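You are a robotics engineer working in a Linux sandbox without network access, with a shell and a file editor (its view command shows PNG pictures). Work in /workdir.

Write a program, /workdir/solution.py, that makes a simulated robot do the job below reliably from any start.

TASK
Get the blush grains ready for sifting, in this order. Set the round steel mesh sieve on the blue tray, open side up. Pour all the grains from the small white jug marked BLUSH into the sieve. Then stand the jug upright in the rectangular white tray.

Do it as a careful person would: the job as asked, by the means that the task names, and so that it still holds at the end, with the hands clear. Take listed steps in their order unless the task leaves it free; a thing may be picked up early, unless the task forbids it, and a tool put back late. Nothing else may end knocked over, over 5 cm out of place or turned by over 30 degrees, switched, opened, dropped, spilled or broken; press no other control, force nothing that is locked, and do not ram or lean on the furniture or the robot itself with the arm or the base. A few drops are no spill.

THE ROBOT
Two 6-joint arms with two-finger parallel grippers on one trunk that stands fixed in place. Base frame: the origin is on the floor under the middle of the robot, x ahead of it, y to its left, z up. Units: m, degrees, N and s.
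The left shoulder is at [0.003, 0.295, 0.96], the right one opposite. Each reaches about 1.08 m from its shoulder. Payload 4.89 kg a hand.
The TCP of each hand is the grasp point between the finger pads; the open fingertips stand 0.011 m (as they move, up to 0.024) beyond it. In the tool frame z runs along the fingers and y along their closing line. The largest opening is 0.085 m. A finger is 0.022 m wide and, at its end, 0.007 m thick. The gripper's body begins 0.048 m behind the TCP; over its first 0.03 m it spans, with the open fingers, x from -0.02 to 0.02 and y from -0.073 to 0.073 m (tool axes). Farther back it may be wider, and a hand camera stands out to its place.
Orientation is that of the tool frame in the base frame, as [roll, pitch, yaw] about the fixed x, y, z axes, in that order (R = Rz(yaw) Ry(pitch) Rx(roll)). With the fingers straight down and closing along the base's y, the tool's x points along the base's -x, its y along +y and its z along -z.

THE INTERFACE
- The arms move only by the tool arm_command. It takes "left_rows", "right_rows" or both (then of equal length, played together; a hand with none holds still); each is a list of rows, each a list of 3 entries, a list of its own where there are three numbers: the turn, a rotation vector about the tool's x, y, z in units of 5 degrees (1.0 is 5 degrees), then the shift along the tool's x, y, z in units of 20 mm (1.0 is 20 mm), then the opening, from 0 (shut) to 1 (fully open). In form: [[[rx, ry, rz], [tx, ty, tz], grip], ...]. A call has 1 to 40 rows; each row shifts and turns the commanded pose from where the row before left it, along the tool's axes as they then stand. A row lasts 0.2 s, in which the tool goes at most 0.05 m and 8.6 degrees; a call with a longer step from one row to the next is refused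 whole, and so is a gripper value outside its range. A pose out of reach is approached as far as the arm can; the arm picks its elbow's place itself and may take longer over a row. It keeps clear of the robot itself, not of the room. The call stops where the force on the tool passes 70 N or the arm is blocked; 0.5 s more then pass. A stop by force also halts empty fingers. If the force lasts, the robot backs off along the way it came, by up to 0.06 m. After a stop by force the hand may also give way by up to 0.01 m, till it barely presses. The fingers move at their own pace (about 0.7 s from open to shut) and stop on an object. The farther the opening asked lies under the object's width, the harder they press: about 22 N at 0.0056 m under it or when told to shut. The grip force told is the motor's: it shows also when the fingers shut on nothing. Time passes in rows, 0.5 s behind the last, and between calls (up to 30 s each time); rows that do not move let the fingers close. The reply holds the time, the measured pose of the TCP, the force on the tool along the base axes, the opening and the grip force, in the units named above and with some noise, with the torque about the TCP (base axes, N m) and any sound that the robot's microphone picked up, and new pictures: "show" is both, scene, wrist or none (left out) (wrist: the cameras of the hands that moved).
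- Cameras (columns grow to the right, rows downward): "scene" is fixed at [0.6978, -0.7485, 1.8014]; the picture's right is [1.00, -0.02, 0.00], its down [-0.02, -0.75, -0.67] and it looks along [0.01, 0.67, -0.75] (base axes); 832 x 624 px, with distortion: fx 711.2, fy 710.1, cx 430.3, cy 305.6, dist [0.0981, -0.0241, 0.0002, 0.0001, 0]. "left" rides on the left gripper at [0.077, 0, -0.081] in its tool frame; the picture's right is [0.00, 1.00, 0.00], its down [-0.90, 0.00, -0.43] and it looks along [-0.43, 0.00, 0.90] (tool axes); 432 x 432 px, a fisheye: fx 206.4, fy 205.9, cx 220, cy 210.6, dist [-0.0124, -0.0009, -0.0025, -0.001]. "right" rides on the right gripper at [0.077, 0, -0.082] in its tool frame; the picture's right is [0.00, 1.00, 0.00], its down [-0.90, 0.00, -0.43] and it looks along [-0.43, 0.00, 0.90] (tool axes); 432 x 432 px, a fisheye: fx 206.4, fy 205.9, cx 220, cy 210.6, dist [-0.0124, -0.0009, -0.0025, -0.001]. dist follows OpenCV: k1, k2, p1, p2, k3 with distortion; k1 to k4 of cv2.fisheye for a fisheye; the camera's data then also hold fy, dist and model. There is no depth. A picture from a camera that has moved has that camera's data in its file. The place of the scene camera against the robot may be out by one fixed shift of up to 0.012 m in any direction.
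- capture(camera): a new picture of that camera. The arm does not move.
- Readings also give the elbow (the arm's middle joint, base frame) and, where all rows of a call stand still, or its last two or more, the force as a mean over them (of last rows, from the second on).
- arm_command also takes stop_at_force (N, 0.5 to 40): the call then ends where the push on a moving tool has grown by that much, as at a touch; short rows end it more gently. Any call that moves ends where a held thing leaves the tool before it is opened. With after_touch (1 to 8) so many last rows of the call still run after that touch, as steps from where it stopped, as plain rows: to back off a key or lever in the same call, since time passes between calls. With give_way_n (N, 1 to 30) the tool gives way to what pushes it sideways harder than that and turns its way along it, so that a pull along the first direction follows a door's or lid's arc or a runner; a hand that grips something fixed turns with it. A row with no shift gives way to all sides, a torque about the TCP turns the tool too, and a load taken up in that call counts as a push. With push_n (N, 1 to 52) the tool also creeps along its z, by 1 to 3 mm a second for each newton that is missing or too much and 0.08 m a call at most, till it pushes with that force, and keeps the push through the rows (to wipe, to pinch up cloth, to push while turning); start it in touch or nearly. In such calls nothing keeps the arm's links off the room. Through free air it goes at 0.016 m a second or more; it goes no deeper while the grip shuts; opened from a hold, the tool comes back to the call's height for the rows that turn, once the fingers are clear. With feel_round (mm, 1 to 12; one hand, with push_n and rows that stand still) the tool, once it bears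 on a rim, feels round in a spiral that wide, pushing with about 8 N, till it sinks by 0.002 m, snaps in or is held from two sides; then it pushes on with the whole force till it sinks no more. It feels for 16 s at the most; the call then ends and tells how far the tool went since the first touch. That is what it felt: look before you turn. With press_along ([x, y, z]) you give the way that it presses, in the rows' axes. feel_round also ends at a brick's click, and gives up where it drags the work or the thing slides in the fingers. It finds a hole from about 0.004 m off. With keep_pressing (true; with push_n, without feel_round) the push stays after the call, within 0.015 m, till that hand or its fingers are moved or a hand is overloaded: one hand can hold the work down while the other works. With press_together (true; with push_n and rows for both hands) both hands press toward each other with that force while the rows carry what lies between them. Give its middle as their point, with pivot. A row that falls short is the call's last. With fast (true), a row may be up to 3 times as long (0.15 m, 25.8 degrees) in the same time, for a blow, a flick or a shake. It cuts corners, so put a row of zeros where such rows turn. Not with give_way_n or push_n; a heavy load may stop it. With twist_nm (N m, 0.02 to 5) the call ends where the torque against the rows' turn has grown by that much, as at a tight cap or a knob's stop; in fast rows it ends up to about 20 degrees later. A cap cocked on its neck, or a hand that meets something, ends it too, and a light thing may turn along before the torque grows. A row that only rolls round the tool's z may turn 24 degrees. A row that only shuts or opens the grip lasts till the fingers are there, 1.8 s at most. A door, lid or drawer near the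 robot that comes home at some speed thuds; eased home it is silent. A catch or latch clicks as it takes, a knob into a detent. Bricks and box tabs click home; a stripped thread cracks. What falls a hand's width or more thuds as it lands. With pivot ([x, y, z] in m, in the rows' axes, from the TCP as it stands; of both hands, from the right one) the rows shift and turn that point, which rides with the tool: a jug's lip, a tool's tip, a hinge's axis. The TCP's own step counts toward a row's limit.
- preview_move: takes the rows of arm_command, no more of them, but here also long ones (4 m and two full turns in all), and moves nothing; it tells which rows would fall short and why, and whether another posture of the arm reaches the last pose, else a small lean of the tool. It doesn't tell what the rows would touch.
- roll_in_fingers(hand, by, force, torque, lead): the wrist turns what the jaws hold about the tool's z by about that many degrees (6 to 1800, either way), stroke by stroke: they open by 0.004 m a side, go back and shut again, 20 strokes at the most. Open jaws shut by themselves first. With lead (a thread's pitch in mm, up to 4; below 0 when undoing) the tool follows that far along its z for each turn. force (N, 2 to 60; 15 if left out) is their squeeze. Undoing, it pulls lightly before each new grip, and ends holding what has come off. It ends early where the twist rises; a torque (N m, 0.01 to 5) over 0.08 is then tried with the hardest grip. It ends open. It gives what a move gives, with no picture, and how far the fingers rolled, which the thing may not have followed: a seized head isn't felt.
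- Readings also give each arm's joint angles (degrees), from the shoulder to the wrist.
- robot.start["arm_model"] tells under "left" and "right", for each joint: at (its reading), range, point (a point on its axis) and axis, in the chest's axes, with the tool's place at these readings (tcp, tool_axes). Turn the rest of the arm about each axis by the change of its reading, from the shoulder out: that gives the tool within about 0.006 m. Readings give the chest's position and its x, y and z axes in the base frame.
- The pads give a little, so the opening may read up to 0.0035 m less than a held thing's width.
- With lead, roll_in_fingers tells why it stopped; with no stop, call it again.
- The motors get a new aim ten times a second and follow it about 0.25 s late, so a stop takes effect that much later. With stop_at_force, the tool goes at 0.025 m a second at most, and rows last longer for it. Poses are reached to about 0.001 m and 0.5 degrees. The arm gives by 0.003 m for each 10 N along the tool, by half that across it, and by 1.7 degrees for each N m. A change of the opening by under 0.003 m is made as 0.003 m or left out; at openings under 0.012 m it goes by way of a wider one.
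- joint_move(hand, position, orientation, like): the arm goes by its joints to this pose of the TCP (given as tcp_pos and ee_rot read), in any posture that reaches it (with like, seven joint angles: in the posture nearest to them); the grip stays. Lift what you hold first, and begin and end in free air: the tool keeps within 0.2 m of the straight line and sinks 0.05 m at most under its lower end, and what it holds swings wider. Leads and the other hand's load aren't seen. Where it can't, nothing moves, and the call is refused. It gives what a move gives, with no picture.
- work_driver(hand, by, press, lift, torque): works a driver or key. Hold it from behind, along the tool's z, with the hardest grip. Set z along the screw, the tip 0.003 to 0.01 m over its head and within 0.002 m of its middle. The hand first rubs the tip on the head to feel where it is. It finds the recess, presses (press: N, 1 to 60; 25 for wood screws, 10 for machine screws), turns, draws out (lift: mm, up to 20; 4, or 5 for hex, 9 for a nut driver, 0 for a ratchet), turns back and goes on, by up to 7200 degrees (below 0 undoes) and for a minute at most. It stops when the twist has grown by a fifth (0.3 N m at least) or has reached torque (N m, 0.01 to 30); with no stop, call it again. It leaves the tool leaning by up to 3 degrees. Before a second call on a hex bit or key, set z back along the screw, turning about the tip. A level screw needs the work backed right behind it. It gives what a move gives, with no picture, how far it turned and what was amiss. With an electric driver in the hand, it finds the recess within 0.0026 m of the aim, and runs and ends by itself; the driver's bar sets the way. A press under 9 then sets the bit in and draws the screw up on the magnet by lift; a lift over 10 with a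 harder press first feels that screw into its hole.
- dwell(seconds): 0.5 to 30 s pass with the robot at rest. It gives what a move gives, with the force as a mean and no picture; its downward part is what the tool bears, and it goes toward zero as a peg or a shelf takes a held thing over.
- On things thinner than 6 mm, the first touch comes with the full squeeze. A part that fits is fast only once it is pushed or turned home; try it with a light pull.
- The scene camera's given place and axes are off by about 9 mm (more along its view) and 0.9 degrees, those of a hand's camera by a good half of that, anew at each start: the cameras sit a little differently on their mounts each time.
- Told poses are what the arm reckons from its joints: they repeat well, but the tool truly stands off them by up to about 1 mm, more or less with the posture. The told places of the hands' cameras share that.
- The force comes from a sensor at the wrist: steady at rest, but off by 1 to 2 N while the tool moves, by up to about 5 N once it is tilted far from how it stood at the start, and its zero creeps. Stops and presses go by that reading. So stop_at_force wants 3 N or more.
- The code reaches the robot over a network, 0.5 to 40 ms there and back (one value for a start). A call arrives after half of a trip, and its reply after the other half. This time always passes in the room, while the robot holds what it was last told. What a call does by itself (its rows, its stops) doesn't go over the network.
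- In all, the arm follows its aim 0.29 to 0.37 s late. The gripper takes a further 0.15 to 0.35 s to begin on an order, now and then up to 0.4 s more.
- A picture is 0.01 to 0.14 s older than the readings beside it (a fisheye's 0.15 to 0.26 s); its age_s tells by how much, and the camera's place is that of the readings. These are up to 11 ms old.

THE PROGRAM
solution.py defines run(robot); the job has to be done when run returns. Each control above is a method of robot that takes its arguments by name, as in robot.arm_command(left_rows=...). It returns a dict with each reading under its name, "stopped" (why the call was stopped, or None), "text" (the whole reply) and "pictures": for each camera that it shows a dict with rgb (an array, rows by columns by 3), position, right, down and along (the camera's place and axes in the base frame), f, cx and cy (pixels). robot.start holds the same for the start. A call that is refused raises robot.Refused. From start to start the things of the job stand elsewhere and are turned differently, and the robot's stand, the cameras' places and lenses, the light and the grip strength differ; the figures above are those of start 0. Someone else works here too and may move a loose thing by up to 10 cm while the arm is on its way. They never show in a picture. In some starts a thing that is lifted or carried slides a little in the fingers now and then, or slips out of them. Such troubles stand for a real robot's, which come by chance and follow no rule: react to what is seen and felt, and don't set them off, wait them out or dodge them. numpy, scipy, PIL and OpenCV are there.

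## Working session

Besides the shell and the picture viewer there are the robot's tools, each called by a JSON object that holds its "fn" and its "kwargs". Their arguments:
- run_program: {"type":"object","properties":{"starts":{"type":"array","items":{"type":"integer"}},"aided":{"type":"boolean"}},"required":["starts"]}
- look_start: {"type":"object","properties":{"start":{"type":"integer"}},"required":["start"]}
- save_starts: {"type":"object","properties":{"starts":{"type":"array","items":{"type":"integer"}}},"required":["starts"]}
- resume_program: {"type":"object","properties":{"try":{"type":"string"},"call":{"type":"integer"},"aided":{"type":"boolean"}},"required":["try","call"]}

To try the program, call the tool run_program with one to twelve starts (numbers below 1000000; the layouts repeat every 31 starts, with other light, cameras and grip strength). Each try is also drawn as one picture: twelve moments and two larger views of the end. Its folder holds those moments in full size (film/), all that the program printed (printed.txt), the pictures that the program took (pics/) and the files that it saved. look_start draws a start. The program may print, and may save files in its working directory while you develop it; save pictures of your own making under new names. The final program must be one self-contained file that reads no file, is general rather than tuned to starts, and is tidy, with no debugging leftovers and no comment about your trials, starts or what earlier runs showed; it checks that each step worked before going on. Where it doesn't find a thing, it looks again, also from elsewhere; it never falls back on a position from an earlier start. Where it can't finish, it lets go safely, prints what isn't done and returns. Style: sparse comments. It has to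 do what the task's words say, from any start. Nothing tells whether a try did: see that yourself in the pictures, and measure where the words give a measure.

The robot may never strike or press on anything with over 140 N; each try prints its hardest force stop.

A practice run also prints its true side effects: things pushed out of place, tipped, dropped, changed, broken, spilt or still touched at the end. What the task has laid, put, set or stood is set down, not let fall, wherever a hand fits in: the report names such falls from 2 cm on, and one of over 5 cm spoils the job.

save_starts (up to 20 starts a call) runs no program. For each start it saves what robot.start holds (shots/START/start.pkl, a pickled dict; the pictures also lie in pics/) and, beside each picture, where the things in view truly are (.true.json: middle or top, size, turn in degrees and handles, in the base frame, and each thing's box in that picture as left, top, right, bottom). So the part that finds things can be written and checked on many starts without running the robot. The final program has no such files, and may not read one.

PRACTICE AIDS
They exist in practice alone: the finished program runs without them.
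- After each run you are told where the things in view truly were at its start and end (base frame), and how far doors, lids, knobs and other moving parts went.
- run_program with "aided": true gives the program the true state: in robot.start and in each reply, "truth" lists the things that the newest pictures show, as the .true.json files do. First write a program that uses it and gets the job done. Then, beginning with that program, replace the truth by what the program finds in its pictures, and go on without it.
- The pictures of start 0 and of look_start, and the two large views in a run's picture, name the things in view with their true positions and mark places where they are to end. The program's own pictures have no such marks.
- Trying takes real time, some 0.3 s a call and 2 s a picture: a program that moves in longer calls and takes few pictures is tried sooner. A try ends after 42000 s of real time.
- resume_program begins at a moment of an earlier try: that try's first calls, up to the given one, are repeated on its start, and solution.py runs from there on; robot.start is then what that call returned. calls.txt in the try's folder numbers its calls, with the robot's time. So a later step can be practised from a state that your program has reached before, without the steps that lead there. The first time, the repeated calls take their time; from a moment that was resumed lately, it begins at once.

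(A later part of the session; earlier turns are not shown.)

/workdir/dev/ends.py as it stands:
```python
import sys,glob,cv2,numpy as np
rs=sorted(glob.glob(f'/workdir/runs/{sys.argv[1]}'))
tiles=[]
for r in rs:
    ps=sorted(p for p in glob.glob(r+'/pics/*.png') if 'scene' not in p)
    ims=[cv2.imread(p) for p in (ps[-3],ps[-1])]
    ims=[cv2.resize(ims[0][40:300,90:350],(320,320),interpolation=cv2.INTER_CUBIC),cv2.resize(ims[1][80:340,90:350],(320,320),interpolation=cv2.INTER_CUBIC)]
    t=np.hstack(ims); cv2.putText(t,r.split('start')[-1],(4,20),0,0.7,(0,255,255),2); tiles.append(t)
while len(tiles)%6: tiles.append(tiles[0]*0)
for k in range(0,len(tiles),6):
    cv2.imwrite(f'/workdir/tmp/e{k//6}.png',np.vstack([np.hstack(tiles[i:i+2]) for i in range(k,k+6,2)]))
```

{"fn": "run_program", "kwargs": {"starts": [1132,1133,1134,1135,1136,1137,1138,1149,1152,1153,1154,1155]}}

```text
start 1132: the program ran to its end; ended at 165 s after 58 calls; force stops 0; side effects: none; picture: runs/048_start1132/film.png
truly, at the start (base frame, m): test sieve middle [0.575, -0.303, 0.905], turned -2.0 degrees; catch tray middle [0.652, -0.056, 0.905], turned 30.0 degrees; blush jug middle [0.544, 0.13, 0.92], turned 0.0 degrees; tray middle [1.081, 0.199, 0.9], turned 5.0 degrees
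truly, at the end (base frame, m): test sieve middle [0.651, -0.057, 0.955], turned -2.0 degrees; catch tray middle [0.652, -0.056, 0.905], turned 30.0 degrees; blush jug middle [1.08, 0.2, 0.924], turned -19.0 degrees; tray middle [1.081, 0.199, 0.9], turned 5.0 degrees; weighing dish middle [0.62, 0.61, 0.89], turned 180.0 degrees; bench brush middle [0.749, -0.55, 0.919], turned -175.0 degrees
truly, parts that move: stirrer plate stir dial turns from 0 (shut) to 180 (open) degrees: 0 at the start, 0 to 0 on the way, 0 at the end; stirrer plate heat dial turns from 270 (shut) to 0 (open) degrees: 270 at the start, 270 to 270 on the way, 270 at the end; lab balance side door slides from 0 (shut) to 108 (open) mm: 0 at the start, 0 to 0 on the way, 0 at the end; lab balance tare button slides from 0 (shut) to 2 (open) mm: -0 at the start, -0 to -0 on the way, -0 at the end
Done.

start 1133: the program ran to its end; ended at 172 s after 58 calls; force stops 0; side effects: none; picture: runs/048_start1133/film.png
truly, at the start (base frame, m): test sieve middle [0.699, -0.237, 0.905], turned 89.0 degrees; catch tray middle [0.601, -0.009, 0.905], turned 12.0 degrees; blush jug middle [0.584, 0.342, 0.92], turned 45.0 degrees; tray middle [1.017, 0.09, 0.9], turned -38.0 degrees; bench brush middle [0.749, -0.55, 0.919], turned -175.0 degrees
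truly, at the end (base frame, m): test sieve middle [0.6, -0.01, 0.955], turned 91.0 degrees; catch tray middle [0.601, -0.009, 0.905], turned 12.0 degrees; blush jug middle [1.016, 0.091, 0.924], turned -24.0 degrees; tray middle [1.017, 0.09, 0.9], turned -38.0 degrees; beaker middle [0.64, 0.472, 0.925], turned -172.0 degrees; weighing dish middle [0.62, 0.61, 0.89], turned 180.0 degrees; bench brush middle [0.749, -0.55, 0.919], turned -175.0 degrees
truly, parts that move: stirrer plate stir dial turns from 0 (shut) to 180 (open) degrees: 0 at the start, 0 to 0 on the way, 0 at the end; stirrer plate heat dial turns from 270 (shut) to 0 (open) degrees: 270 at the start, 270 to 270 on the way, 270 at the end; lab balance side door slides from 0 (shut) to 108 (open) mm: 0 at the start, 0 to 0 on the way, 0 at the end; lab balance tare button slides from 0 (shut) to 2 (open) mm: -0 at the start, -0 to -0 on the way, -0 at the end
Done.

start 1134: the program ran to its end; ended at 161 s after 59 calls; force stops 0; side effects: none; picture: runs/048_start1134/film.png
truly, at the start (base frame, m): test sieve middle [0.643, -0.178, 0.905], turned -59.0 degrees; catch tray middle [0.648, 0.098, 0.905], turned 87.0 degrees; blush jug middle [0.646, 0.424, 0.92], turned 168.0 degrees; tray middle [0.998, 0.083, 0.9], turned -133.0 degrees
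truly, at the end (base frame, m): test sieve middle [0.646, 0.096, 0.955], turned -52.0 degrees; catch tray middle [0.648, 0.098, 0.905], turned 87.0 degrees; blush jug middle [0.996, 0.081, 0.924], turned 0.0 degrees; tray middle [0.998, 0.083, 0.9], turned -133.0 degrees; beaker middle [0.554, 0.52, 0.925], turned -172.0 degrees; bench brush middle [0.749, -0.45, 0.919], turned -175.0 degrees; weighing dish middle [0.62, 0.71, 0.89], turned 180.0 degrees
truly, parts that move: stirrer plate stir dial turns from 0 (shut) to 180 (open) degrees: 0 at the start, 0 to 0 on the way, 0 at the end; stirrer plate heat dial turns from 270 (shut) to 0 (open) degrees: 270 at the start, 270 to 270 on the way, 270 at the end
Done.

start 1135: the program ran to its end; ended at 164 s after 58 calls; force stops 0; side effects: none; picture: runs/048_start1135/film.png
truly, at the start (base frame, m): test sieve middle [0.592, -0.123, 0.905], turned 83.0 degrees; catch tray middle [0.836, -0.052, 0.905], turned 5.0 degrees; blush jug middle [0.679, 0.278, 0.92], turned -121.0 degrees; tray middle [0.954, 0.295, 0.9], turned -81.0 degrees
truly, at the end (base frame, m): test sieve middle [0.834, -0.051, 0.955], turned 74.0 degrees; catch tray middle [0.836, -0.052, 0.905], turned 5.0 degrees; blush jug middle [0.954, 0.295, 0.924], turned -19.0 degrees; tray middle [0.954, 0.295, 0.9], turned -81.0 degrees; beaker middle [0.559, 0.52, 0.925], turned -172.0 degrees; bench brush middle [0.749, -0.45, 0.919], turned -175.0 degrees; weighing dish middle [0.62, 0.71, 0.89], turned 180.0 degrees
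truly, parts that move: stirrer plate stir dial turns from 0 (shut) to 180 (open) degrees: 0 at the start, 0 to 0 on the way, 0 at the end; stirrer plate heat dial turns from 270 (shut) to 0 (open) degrees: 270 at the start, 270 to 270 on the way, 270 at the end
Done.

start 1136: the program ran to its end; ended at 233 s after 81 calls; force stops 0; side effects: none; picture: runs/048_start1136/film.png
truly, at the start (base frame, m): test sieve middle [0.801, -0.274, 0.905], turned -75.0 degrees; catch tray middle [0.736, -0.025, 0.905], turned 92.0 degrees; blush jug middle [0.623, 0.242, 0.92], turned 51.0 degrees; tray middle [0.944, 0.219, 0.9], turned 14.0 degrees
truly, at the end (base frame, m): test sieve middle [0.735, -0.025, 0.955], turned -72.0 degrees; catch tray middle [0.736, -0.025, 0.905], turned 92.0 degrees; blush jug middle [0.941, 0.219, 0.924], turned -17.0 degrees; tray middle [0.944, 0.219, 0.9], turned 14.0 degrees; weighing dish middle [0.62, 0.66, 0.89], turned -180.0 degrees; bench brush middle [0.75, -0.5, 0.919], turned -175.0 degrees
truly, parts that move: stirrer plate stir dial turns from 0 (shut) to 180 (open) degrees: 0 at the start, 0 to 0 on the way, 0 at the end; stirrer plate heat dial turns from 270 (shut) to 0 (open) degrees: 270 at the start, 270 to 270 on the way, 270 at the end; lab balance side door slides from 0 (shut) to 108 (open) mm: 0 at the start, 0 to 0 on the way, 0 at the end
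Trouble: the fingers missed the sieve
Done.

start 1137: the program ran to its end; ended at 326 s after 107 calls; force stops 0; side effects: none; picture: runs/048_start1137/film.png
truly, at the start (base frame, m): test sieve middle [0.694, -0.274, 0.905], turned 166.0 degrees; catch tray middle [0.816, 0.068, 0.905], turned 86.0 degrees; blush jug middle [0.582, 0.188, 0.92], turned 48.0 degrees; tray middle [1.042, 0.279, 0.9], turned -175.0 degrees
truly, at the end (base frame, m): test sieve middle [0.815, 0.065, 0.955], turned 164.0 degrees; catch tray middle [0.816, 0.068, 0.905], turned 86.0 degrees; blush jug middle [1.039, 0.279, 0.924], turned -12.0 degrees; tray middle [1.042, 0.279, 0.9], turned -175.0 degrees; beaker middle [0.64, 0.451, 0.925], turned -172.0 degrees; bench brush middle [0.749, -0.45, 0.919], turned -175.0 degrees; weighing dish middle [0.62, 0.71, 0.89], turned 180.0 degrees
truly, parts that move: stirrer plate stir dial turns from 0 (shut) to 180 (open) degrees: 0 at the start, 0 to 0 on the way, 0 at the end; stirrer plate heat dial turns from 270 (shut) to 0 (open) degrees: 270 at the start, 270 to 270 on the way, 270 at the end
Trouble: the left arm stopped in row 8 (left hand): the held thing left the tool; the commanded pose is now the measured one
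Done.

start 1138: the program ran to its end; ended at 159 s after 58 calls; force stops 0; side effects: none; picture: runs/048_start1138/film.png
truly, at the start (base frame, m): test sieve middle [0.681, -0.24, 0.905], turned 80.0 degrees; catch tray middle [0.698, 0.034, 0.905], turned 19.0 degrees; blush jug middle [0.625, 0.328, 0.92], turned 169.0 degrees; tray middle [0.995, 0.22, 0.9], turned 15.0 degrees; beaker middle [0.541, 0.52, 0.925], turned -172.0 degrees
truly, at the end (base frame, m): test sieve middle [0.699, 0.033, 0.955], turned 83.0 degrees; catch tray middle [0.698, 0.034, 0.905], turned 19.0 degrees; blush jug middle [0.994, 0.22, 0.924], turned -17.0 degrees; tray middle [0.995, 0.22, 0.9], turned 15.0 degrees; beaker middle [0.541, 0.52, 0.925], turned -172.0 degrees; bench brush middle [0.749, -0.45, 0.919], turned -175.0 degrees; weighing dish middle [0.62, 0.71, 0.89], turned 180.0 degrees
truly, parts that move: stirrer plate stir dial turns from 0 (shut) to 180 (open) degrees: 0 at the start, 0 to 0 on the way, 0 at the end; stirrer plate heat dial turns from 270 (shut) to 0 (open) degrees: 270 at the start, 270 to 270 on the way, 270 at the end
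Done.

start 1149: the program ran to its end; ended at 200 s after 75 calls; force stops 0; side effects: none; picture: runs/048_start1149/film.png
truly, at the start (base frame, m): test sieve middle [0.643, -0.299, 0.905], turned -75.0 degrees; catch tray middle [0.721, 0.01, 0.905], turned 135.0 degrees; blush jug middle [0.849, 0.294, 0.92], turned -172.0 degrees; tray middle [1.055, 0.098, 0.9], turned 83.0 degrees; beaker middle [0.723, 0.47, 0.925], turned -172.0 degrees
truly, at the end (base frame, m): test sieve middle [0.722, 0.011, 0.955], turned -74.0 degrees; catch tray middle [0.721, 0.01, 0.905], turned 135.0 degrees; blush jug middle [1.054, 0.099, 0.924], turned -33.0 degrees; tray middle [1.055, 0.098, 0.9], turned 83.0 degrees; weighing dish middle [0.62, 0.66, 0.89], turned 180.0 degrees; bench brush middle [0.749, -0.5, 0.919], turned -175.0 degrees; beaker middle [0.723, 0.47, 0.925], turned -172.0 degrees
truly, parts that move: stirrer plate stir dial turns from 0 (shut) to 180 (open) degrees: 0 at the start, 0 to 0 on the way, 0 at the end; stirrer plate heat dial turns from 270 (shut) to 0 (open) degrees: 270 at the start, 270 to 270 on the way, 270 at the end; lab balance side door slides from 0 (shut) to 108 (open) mm: 0 at the start, 0 to 0 on the way, 0 at the end
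Done.

start 1152: the program ran to its end; ended at 357 s after 131 calls; force stops 0; side effects: none; picture: runs/048_start1152/film.png
truly, at the start (base frame, m): test sieve middle [0.655, -0.313, 0.905], turned 104.0 degrees; catch tray middle [0.689, 0.007, 0.905], turned 115.0 degrees; blush jug middle [0.628, 0.289, 0.92], turned -86.0 degrees; tray middle [0.965, 0.217, 0.9], turned 180.0 degrees; beaker middle [0.593, 0.42, 0.925], turned -172.0 degrees
truly, at the end (base frame, m): test sieve middle [0.686, 0.007, 0.955], turned 117.0 degrees; catch tray middle [0.689, 0.007, 0.905], turned 115.0 degrees; blush jug middle [0.964, 0.217, 0.924], turned -18.0 degrees; tray middle [0.965, 0.217, 0.9], turned 180.0 degrees; beaker middle [0.593, 0.42, 0.925], turned -172.0 degrees; weighing dish middle [0.67, 0.61, 0.89], turned 180.0 degrees
truly, parts that move: stirrer plate stir dial turns from 0 (shut) to 180 (open) degrees: 0 at the start, 0 to 0 on the way, 0 at the end; stirrer plate heat dial turns from 270 (shut) to 0 (open) degrees: 270 at the start, 270 to 270 on the way, 270 at the end; lab balance side door slides from 0 (shut) to 108 (open) mm: 0 at the start, 0 to 0 on the way, 0 at the end; lab balance tare button slides from 0 (shut) to 2 (open) mm: -0 at the start, -0 to -0 on the way, -0 at the end
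Trouble: the right arm stopped in row 7 (right hand): the held thing left the tool; the commanded pose is now the measured one
Trouble: the right arm stopped in row 8 (right hand): the held thing left the tool; the commanded pose is now the measured one
Done.

start 1153: the program ran to its end; ended at 208 s after 76 calls; force stops 0; side effects: none; picture: runs/048_start1153/film.png
truly, at the start (base frame, m): test sieve middle [0.753, -0.287, 0.905], turned 58.0 degrees; catch tray middle [0.77, 0.042, 0.905], turned -90.0 degrees; blush jug middle [0.62, 0.115, 0.92], turned 109.0 degrees; tray middle [1.006, 0.151, 0.9], turned 131.0 degrees
truly, at the end (base frame, m): test sieve middle [0.769, 0.043, 0.955], turned 55.0 degrees; catch tray middle [0.77, 0.042, 0.905], turned -90.0 degrees; blush jug middle [1.007, 0.15, 0.924], turned -21.0 degrees; tray middle [1.006, 0.151, 0.9], turned 131.0 degrees; beaker middle [0.69, 0.522, 0.925], turned -171.0 degrees
truly, parts that move: stirrer plate stir dial turns from 0 (shut) to 180 (open) degrees: 0 at the start, 0 to 0 on the way, 0 at the end; stirrer plate heat dial turns from 270 (shut) to 0 (open) degrees: 270 at the start, 270 to 270 on the way, 270 at the end
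Done.

start 1154: the program ran to its end; ended at 220 s after 77 calls; force stops 0; side effects: none; picture: runs/048_start1154/film.png
truly, at the start (base frame, m): test sieve middle [0.731, -0.206, 0.905], turned -140.0 degrees; catch tray middle [0.65, 0.118, 0.905], turned -47.0 degrees; blush jug middle [0.662, 0.412, 0.92], turned -107.0 degrees; tray middle [1.071, 0.243, 0.9], turned -3.0 degrees
truly, at the end (base frame, m): test sieve middle [0.648, 0.117, 0.955], turned -147.0 degrees; catch tray middle [0.65, 0.118, 0.905], turned -47.0 degrees; blush jug middle [1.073, 0.243, 0.924], turned -14.0 degrees; tray middle [1.071, 0.243, 0.9], turned -3.0 degrees; beaker middle [0.64, 0.554, 0.925], turned -172.0 degrees; bench brush middle [0.749, -0.45, 0.919], turned -175.0 degrees
truly, parts that move: stirrer plate stir dial turns from 0 (shut) to 180 (open) degrees: 0 at the start, 0 to 0 on the way, 0 at the end; stirrer plate heat dial turns from 270 (shut) to 0 (open) degrees: 270 at the start, 270 to 270 on the way, 270 at the end
Done.

start 1155: the program ran to its end; ended at 159 s after 59 calls; force stops 0; side effects: none; picture: runs/048_start1155/film.png
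truly, at the start (base frame, m): test sieve middle [0.697, -0.248, 0.905], turned 116.0 degrees; catch tray middle [0.636, 0.014, 0.905], turned 179.0 degrees; blush jug middle [0.617, 0.397, 0.92], turned -161.0 degrees; tray middle [0.995, 0.304, 0.9], turned -146.0 degrees; beaker middle [0.616, 0.52, 0.925], turned -172.0 degrees
truly, at the end (base frame, m): test sieve middle [0.636, 0.014, 0.955], turned 122.0 degrees; catch tray middle [0.636, 0.014, 0.905], turned 179.0 degrees; blush jug middle [0.993, 0.303, 0.924], turned -13.0 degrees; tray middle [0.995, 0.304, 0.9], turned -146.0 degrees; beaker middle [0.616, 0.52, 0.925], turned -172.0 degrees
truly, parts that move: stirrer plate stir dial turns from 0 (shut) to 180 (open) degrees: 0 at the start, 0 to 0 on the way, 0 at the end; stirrer plate heat dial turns from 270 (shut) to 0 (open) degrees: 270 at the start, 270 to 270 on the way, 270 at the end
Done.
```

```bash
cd /workdir && md5sum solution.py old/final_candidate6.py && ls && python3 dev/ends.py '048*' && ls tmp/e*.png
```

```text
7aab8d70c94fa7b02be025f29530a03a  solution.py
7aab8d70c94fa7b02be025f29530a03a  old/final_candidate6.py
dev
old
pics
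runs
shots
solution.py
start0
tmp
tmp/e0.png
tmp/e1.png
```

```bash
cd /workdir && cat dev/ends.py; cat dev/sheet.py; find . -maxdepth 2 -name '048*' | sort
```

```text
import sys,glob,cv2,numpy as np
rs=sorted(glob.glob(f'/workdir/runs/{sys.argv[1]}'))
tiles=[]
for r in rs:
    ps=sorted(p for p in glob.glob(r+'/pics/*.png') if 'scene' not in p)
    ims=[cv2.imread(p) for p in (ps[-3],ps[-1])]
    ims=[cv2.resize(ims[0][40:300,90:350],(320,320),interpolation=cv2.INTER_CUBIC),cv2.resize(ims[1][80:340,90:350],(320,320),interpolation=cv2.INTER_CUBIC)]
    t=np.hstack(ims); cv2.putText(t,r.split('start')[-1],(4,20),0,0.7,(0,255,255),2); tiles.append(t)
while len(tiles)%6: tiles.append(tiles[0]*0)
for k in range(0,len(tiles),6):
    cv2.imwrite(f'/workdir/tmp/e{k//6}.png',np.vstack([np.hstack(tiles[i:i+2]) for i in range(k,k+6,2)]))
import cv2,numpy as np,glob,sys
run,side,a,b=sys.argv[1],sys.argv[2],int(sys.argv[3]),int(sys.argv[4]); n=int(sys.argv[5]) if len(sys.argv)>5 else 5; w=1500//n
ps=[p for p in sorted(glob.glob(f'/workdir/runs/{run}/pics/*{side}.png')) if a<=int(p.split('/')[-1][:3])<=b]
ims=[]
for p in ps:
    im=cv2.resize(cv2.imread(p),(w,w),interpolation=cv2.INTER_AREA); cv2.putText(im,p.split('/')[-1][:-4],(4,18),0,0.6,(0,255,255),2); ims.append(im)
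while len(ims)%n: ims.append(ims[0]*0)
cv2.imwrite(sys.argv[6] if len(sys.argv)>6 else '/workdir/tmp/a.png',np.vstack([np.hstack(ims[i:i+n]) for i in range(0,len(ims),n)]))
./runs/048_start1132
./runs/048_start1133
./runs/048_start1134
./runs/048_start1135
./runs/048_start1136
./runs/048_start1137
./runs/048_start1138
./runs/048_start1149
./runs/048_start1152
./runs/048_start1153
./runs/048_start1154
./runs/048_start1155
```

View /workdir/tmp/e0.png

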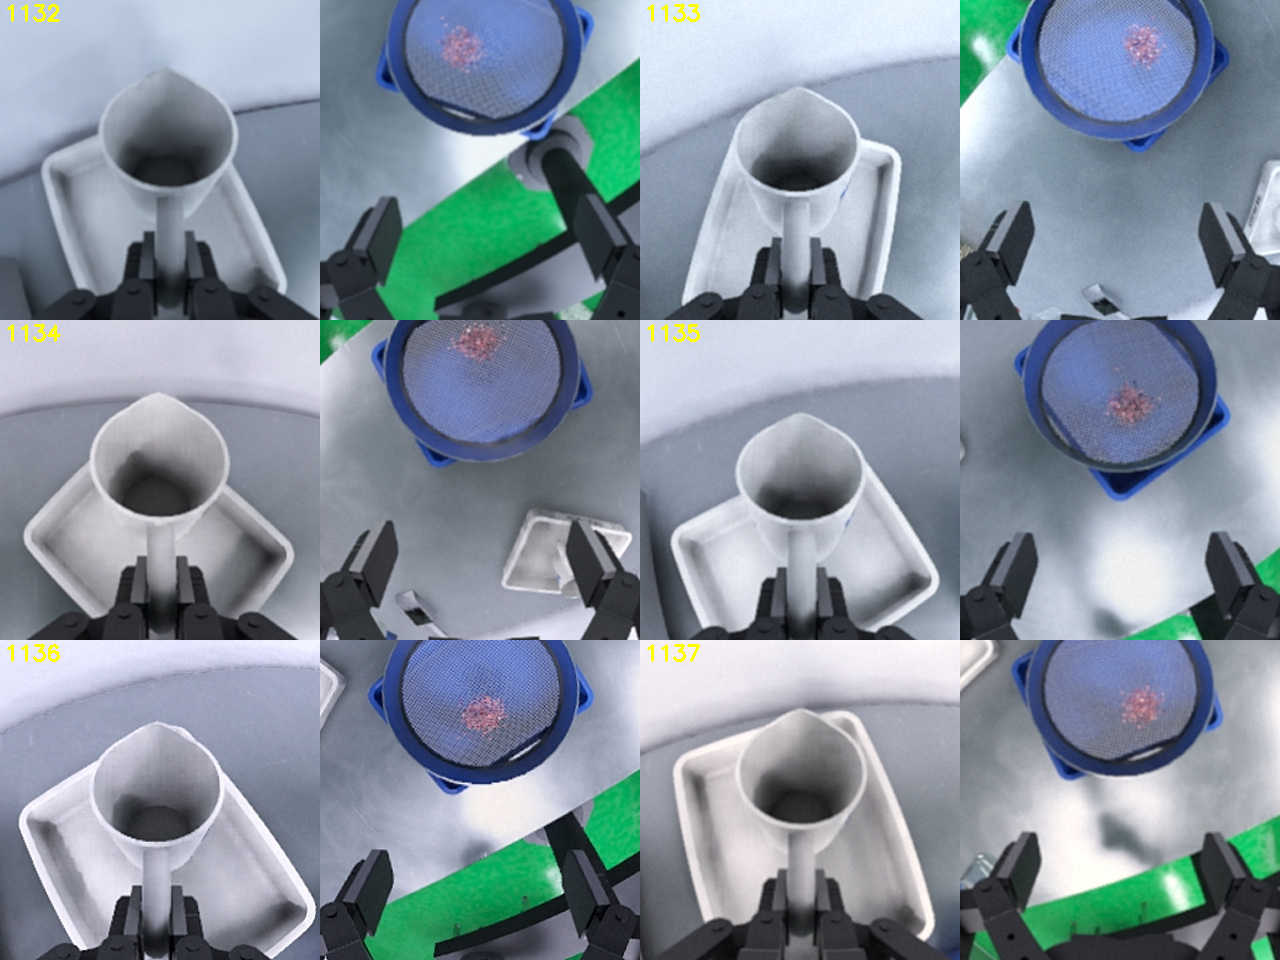

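View /workdir/tmp/e1.png

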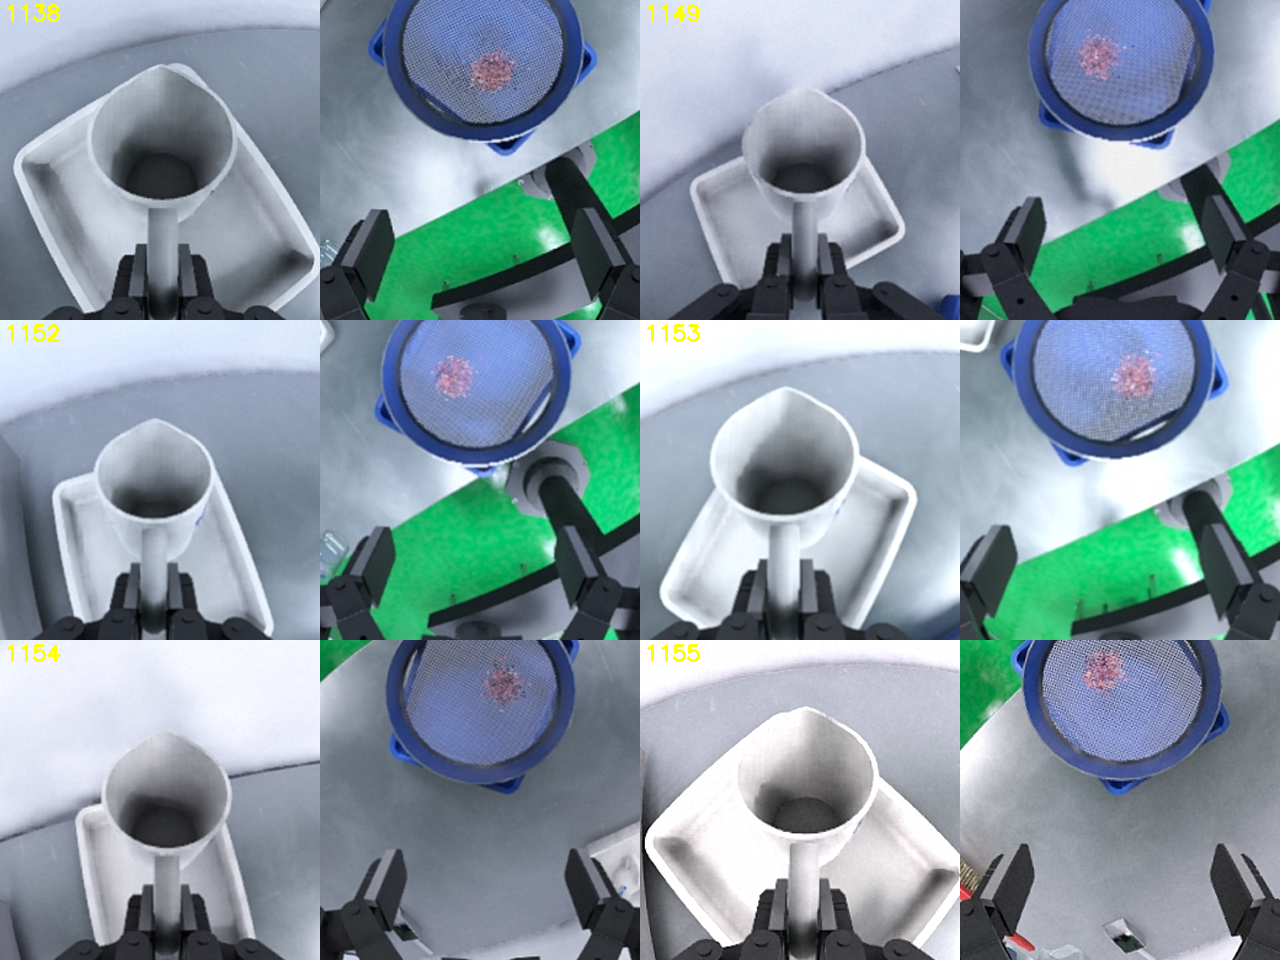

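```bash
cd /workdir && cat runs/048_start1137/printed.txt; ls runs/048_start1137 runs/048_start1137/film; ls runs/048_start1137/pics/*.png | xargs -n1 basename | tr '\n' ' '; echo; cat runs/048_start1136/printed.txt; cat runs/048_start1152/printed.txt
```

```text
Trouble: the left arm stopped in row 8 (left hand): the held thing left the tool; the commanded pose is now the measured one
Done.
runs/048_start1137:
calls.txt
film
film.png
pics
printed.txt
solution.py

runs/048_start1137/film:
00_0s.png
01_23s.png
02_37s.png
03_74s.png
04_95s.png
05_117s.png
06_132s.png
07_166s.png
08_203s.png
09_255s.png
10_291s.png
11_326s.png
000_left.png 000_right.png 000_scene.png 004_left.png 006_left.png 009_left.png 013_right.png 016_right.png 019_right.png 023_right.png 028_right.png 031_right.png 033_right.png 041_right.png 046_left.png 051_left.png 053_left.png 058_left.png 065_left.png 071_left.png 075_left.png 078_left.png 082_left.png 088_left.png 091_left.png 093_left.png 097_right.png 099_right.png 102_right.png 106_left.png 110_left.png 113_left.png 116_left.png 122_left.png 125_left.png 131_left.png 134_left.png 
Trouble: the fingers missed the sieve
Done.
Trouble: the right arm stopped in row 7 (right hand): the held thing left the tool; the commanded pose is now the measured one
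Trouble: the right arm stopped in row 8 (right hand): the held thing left the tool; the commanded pose is now the measured one
Done.
```

```bash
cd /workdir && python3 dev/sheet.py 048_start1137 left 40 200 5 tmp/a.png && python3 dev/sheet.py 048_start1136 right 0 70 5 tmp/b.png && python3 dev/sheet.py 048_start1152 right 0 90 6 tmp/c.png; cut -c1-220 runs/048_start1137/calls.txt | sed -n 50,112p; echo; cut -c1-220 runs/048_start1136/calls.txt | sed -n 10,45p
```

```text
50 140.5 s arm_command
51 147.8 s arm_command
52 155.1 s arm_command
53 155.1 s capture
54 161.2 s arm_command
55 166.4 s arm_command
56 166.4 s capture
57 180.8 s arm_command
58 180.8 s capture
59 182.2 s arm_command
60 185.3 s arm_command
61 187.0 s arm_command
62 187.0 s capture
63 189.1 s arm_command
64 191.2 s dwell
65 193.0 s arm_command
66 199.9 s arm_command
67 199.9 s capture
68 202.7 s arm_command
69 202.7 s capture
70 209.1 s arm_command
71 209.1 s capture
72 215.6 s arm_command
73 220.0 s arm_command
74 220.0 s capture
75 223.1 s arm_command
76 223.2 s capture
77 229.6 s arm_command
78 229.6 s capture
79 254.7 s arm_command
80 261.8 s arm_command
81 261.8 s capture
82 263.3 s arm_command
83 266.3 s arm_command
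84 268.0 s arm_command
85 268.0 s capture
86 271.5 s arm_command
87 271.5 s capture
88 277.1 s arm_command
89 282.3 s arm_command
90 282.4 s capture
91 283.8 s arm_command
92 291.5 s arm_command
93 294.0 s dwell
94 298.4 s arm_command
95 298.5 s capture
96 307.0 s arm_command
97 307.0 s capture
98 308.5 s arm_command
99 311.1 s arm_command
100 312.1 s dwell
101 313.6 s arm_command
102 315.5 s arm_command
103 315.5 s capture
104 316.9 s arm_command
105 320.0 s arm_command
106 320.0 s capture
107 326.5 s arm_command

10 27.5 s capture
11 30.7 s arm_command
12 30.8 s capture
13 37.3 s arm_command
14 37.3 s capture
15 60.2 s arm_command
16 64.0 s arm_command
17 64.0 s capture
18 65.5 s arm_command
19 68.6 s arm_command
20 70.3 s arm_command
21 72.0 s arm_command
22 73.9 s arm_command
23 75.8 s arm_command
24 79.7 s arm_command
25 84.7 s arm_command
26 84.8 s capture
27 87.6 s arm_command
28 87.7 s capture
29 94.1 s arm_command
30 94.2 s capture
31 100.6 s arm_command
32 105.2 s arm_command
33 105.2 s capture
34 108.0 s arm_command
35 108.1 s capture
36 114.6 s arm_command
37 114.6 s capture
38 135.5 s arm_command
39 135.6 s capture
40 137.0 s arm_command
41 140.2 s arm_command
42 141.8 s arm_command
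43 141.9 s capture
44 144.4 s arm_command
45 144.4 s capture
```

View /workdir/runs/048_start1137/film.png

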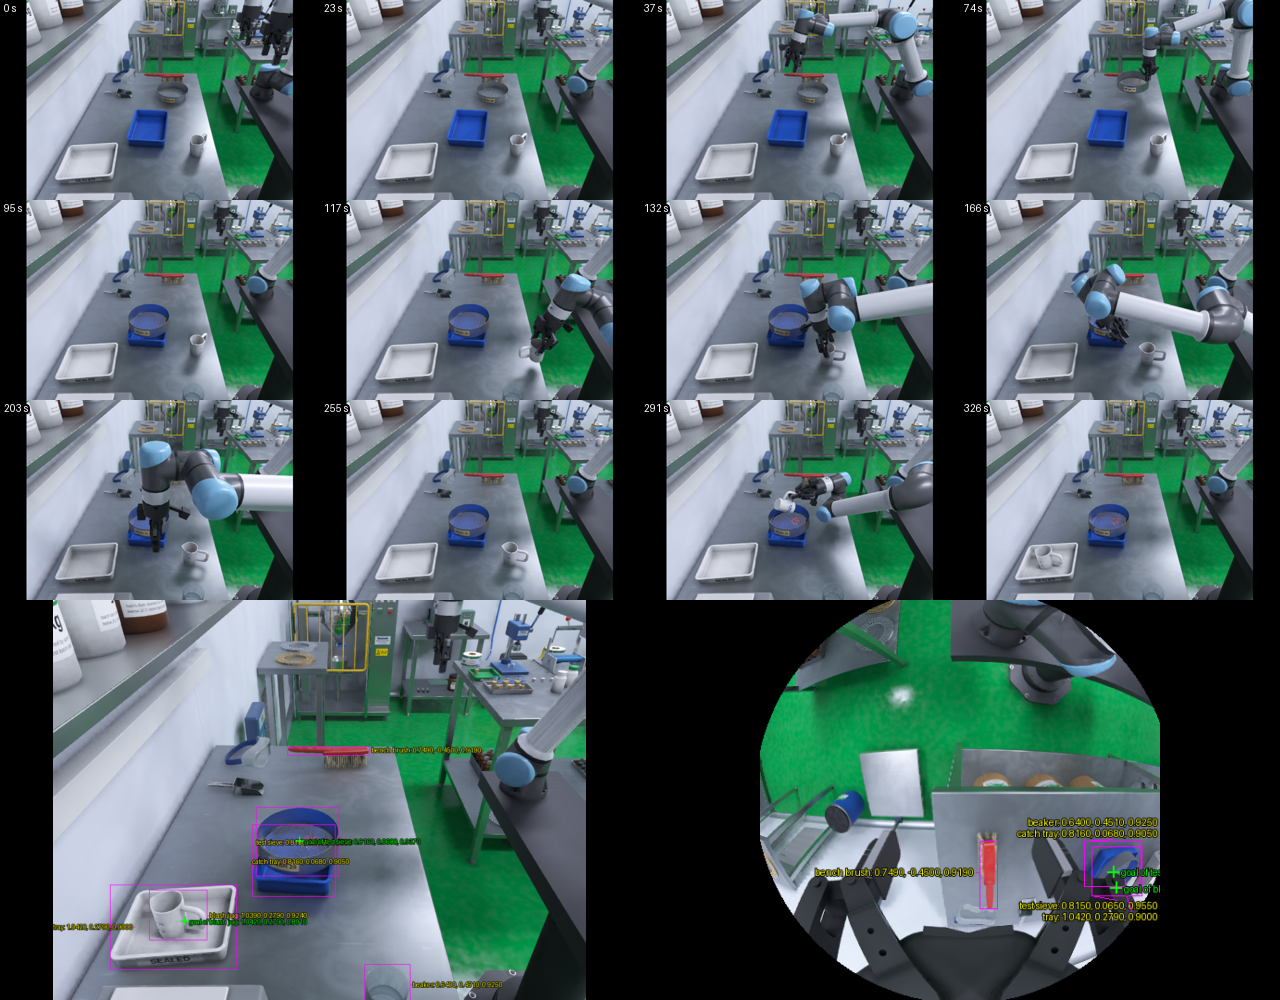

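View /workdir/tmp/a.png

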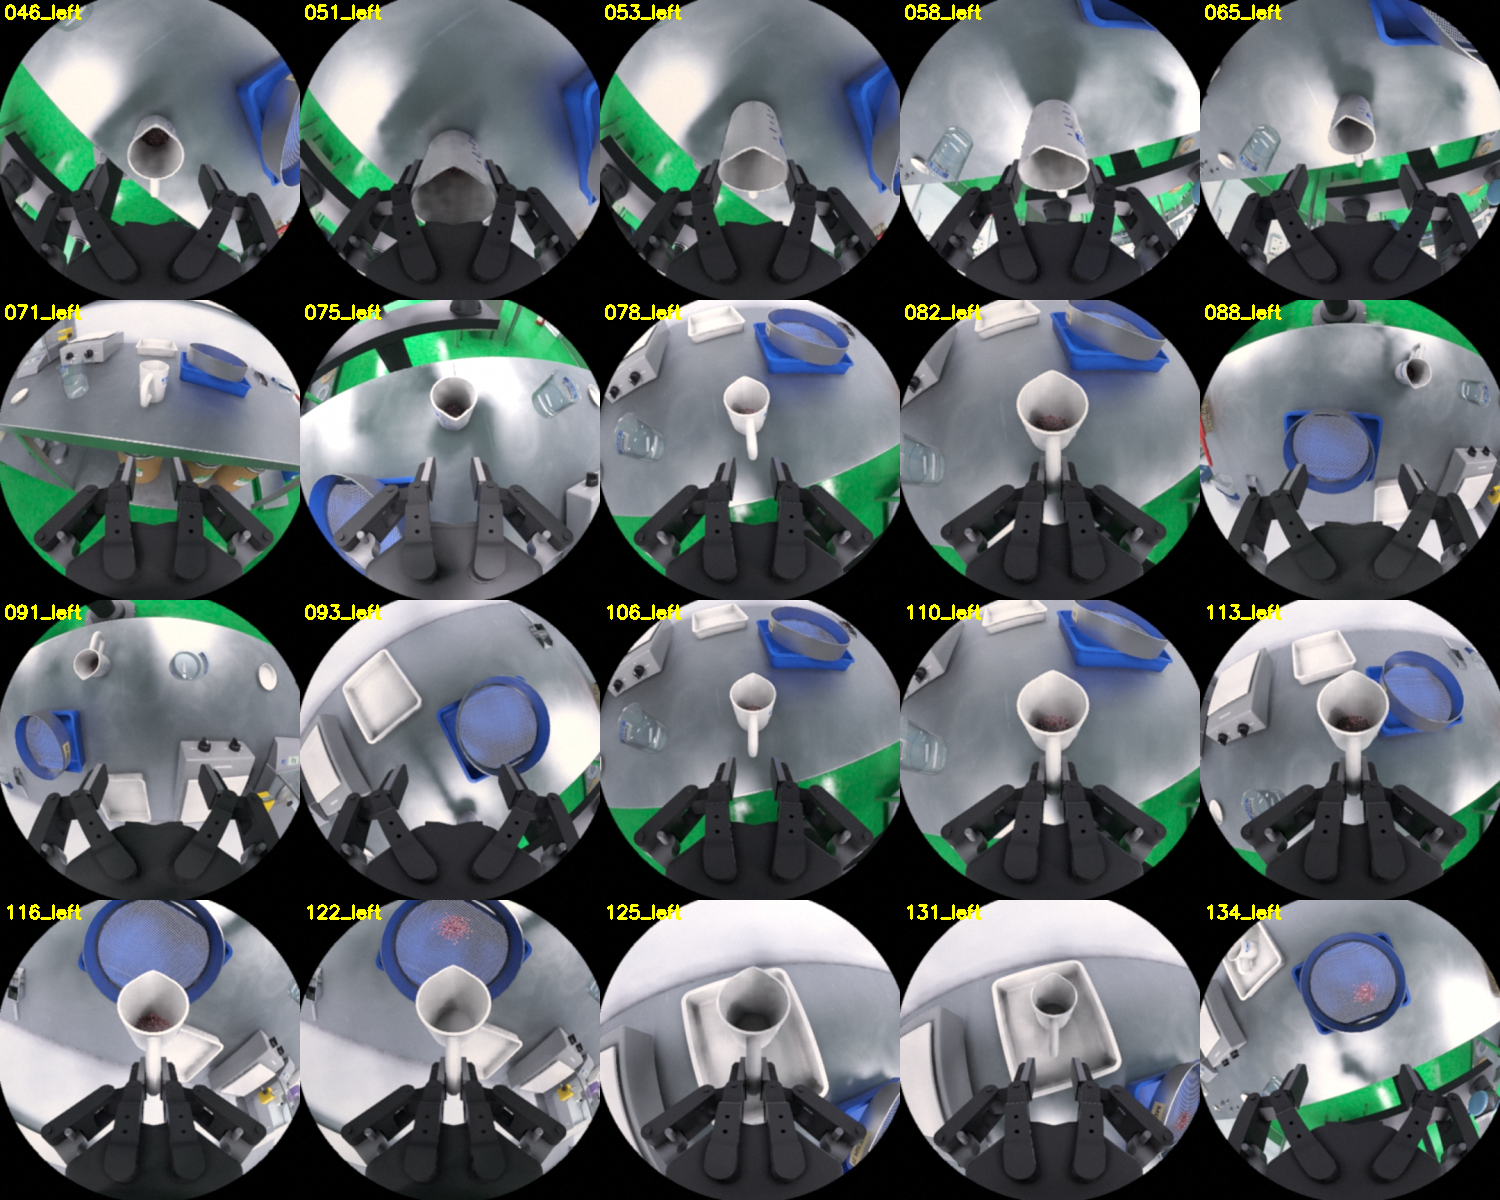

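View /workdir/tmp/b.png

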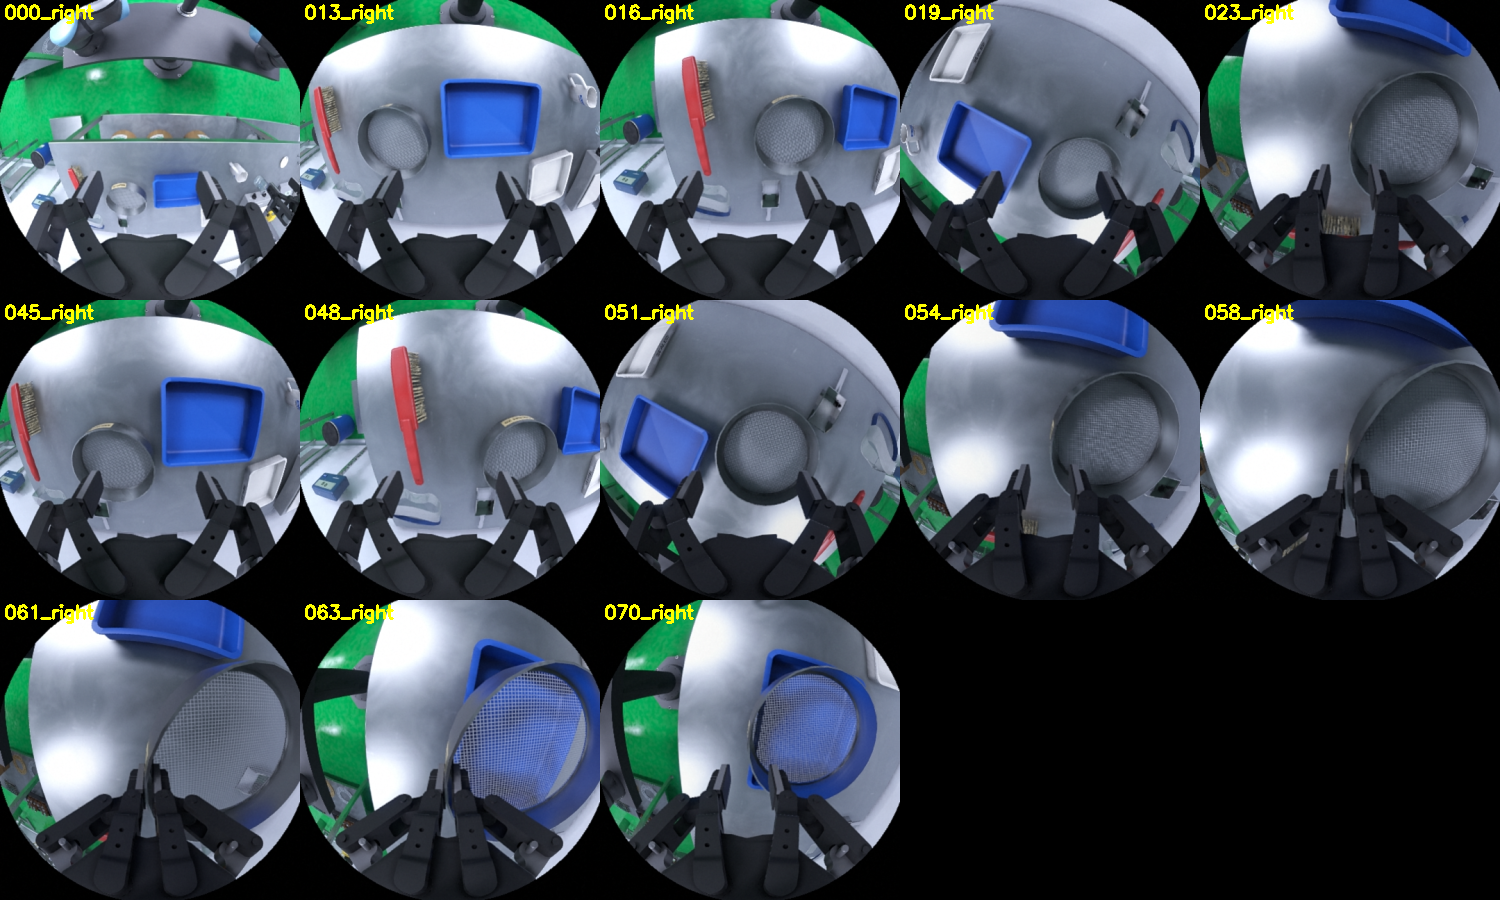

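View /workdir/tmp/c.png

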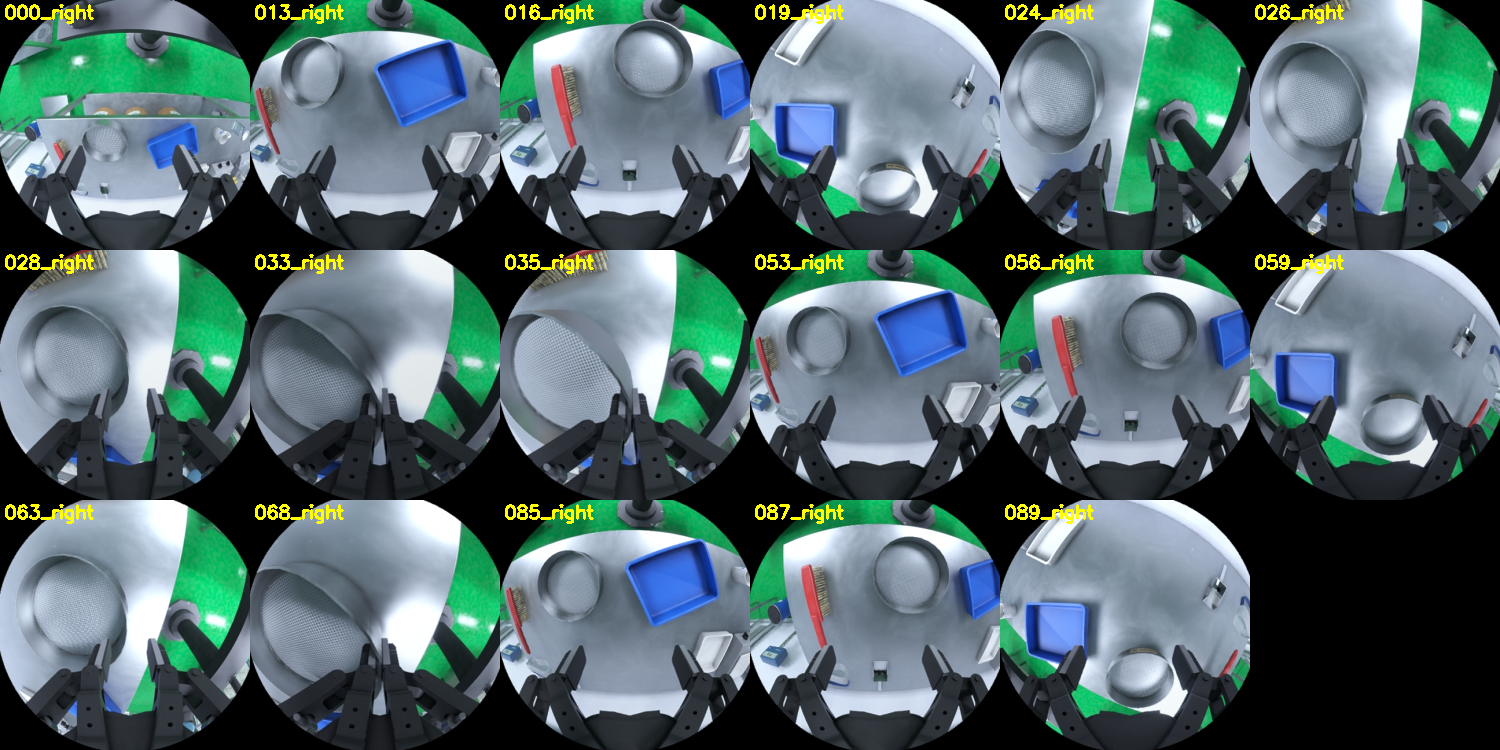

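```bash
cd /workdir && cmp solution.py runs/048_start1137/solution.py && echo same; grep -nE "open\(|imwrite|imread|pickle|truth|np\.load|np\.save|import " solution.py; grep -nE "#" solution.py | head -60; grep -n "missed the sieve" -B25 -A6 solution.py
```

```text
same
2:import collections
3:import copy
4:import itertools
6:import cv2
7:import numpy as np
8:from scipy import ndimage
9:from scipy.spatial.transform import Rotation, Slerp
18:LIP = np.array([0.038, 0.0, JUG_HEIGHT])  # jug frame: origin under the axis, x toward the spout
19:JUG_MIDDLE = np.array([-0.0195, 0.0, 0.0])  # halfway between the spout's tip and the handle's back
29:LOOKOUTS = ((0.66, 0.12, 0), (0.68, 0.38, 0), (0.86, 0.16, 20))  # the camera's x and |y|, and the hand's tilt
32:SLACK = 7.0  # how far a measured pose may lie beyond the planner's limits (degrees, mm)
33:MOST_SAG = 0.014  # of the sieve in the fingers; beyond it the pinch may give way
47:# ---------------------------------------------------------------- geometry
141:        self.limits[4] = 22.0, 158.0  # away from the wrist's singular poses
183:# ---------------------------------------------------------------- pictures
366:# ---------------------------------------------------------------- edge models
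368:# straight edges of one open finger in the tool frame: from, to (mm), and the brighter side
538:        bare[max(first - 7, 0):first + 8] &= bare[first + 8]  # things may reach up to the bench's front edge
547:# ---------------------------------------------------------------- finding things
549:# how far a fit may shift and turn a thing (m, degrees)
742:# ---------------------------------------------------------------- free space
805:        # a wall, a shelf overhead, and tall apparatus at both ends
821:# ---------------------------------------------------------------- planning
873:            gaps.append(apply(path, load[:, :3].mean(0))[..., 0] - room.map.front + 0.02)  # keep it over the bench
1058:# ---------------------------------------------------------------- motion
1201:        if not self.refit(view) and self.grasp is not BODY:  # held across, the jug is mostly hidden
1296:            self.wait(1.5)  # empty fingers shut meanwhile
1314:# ---------------------------------------------------------------- the job
```

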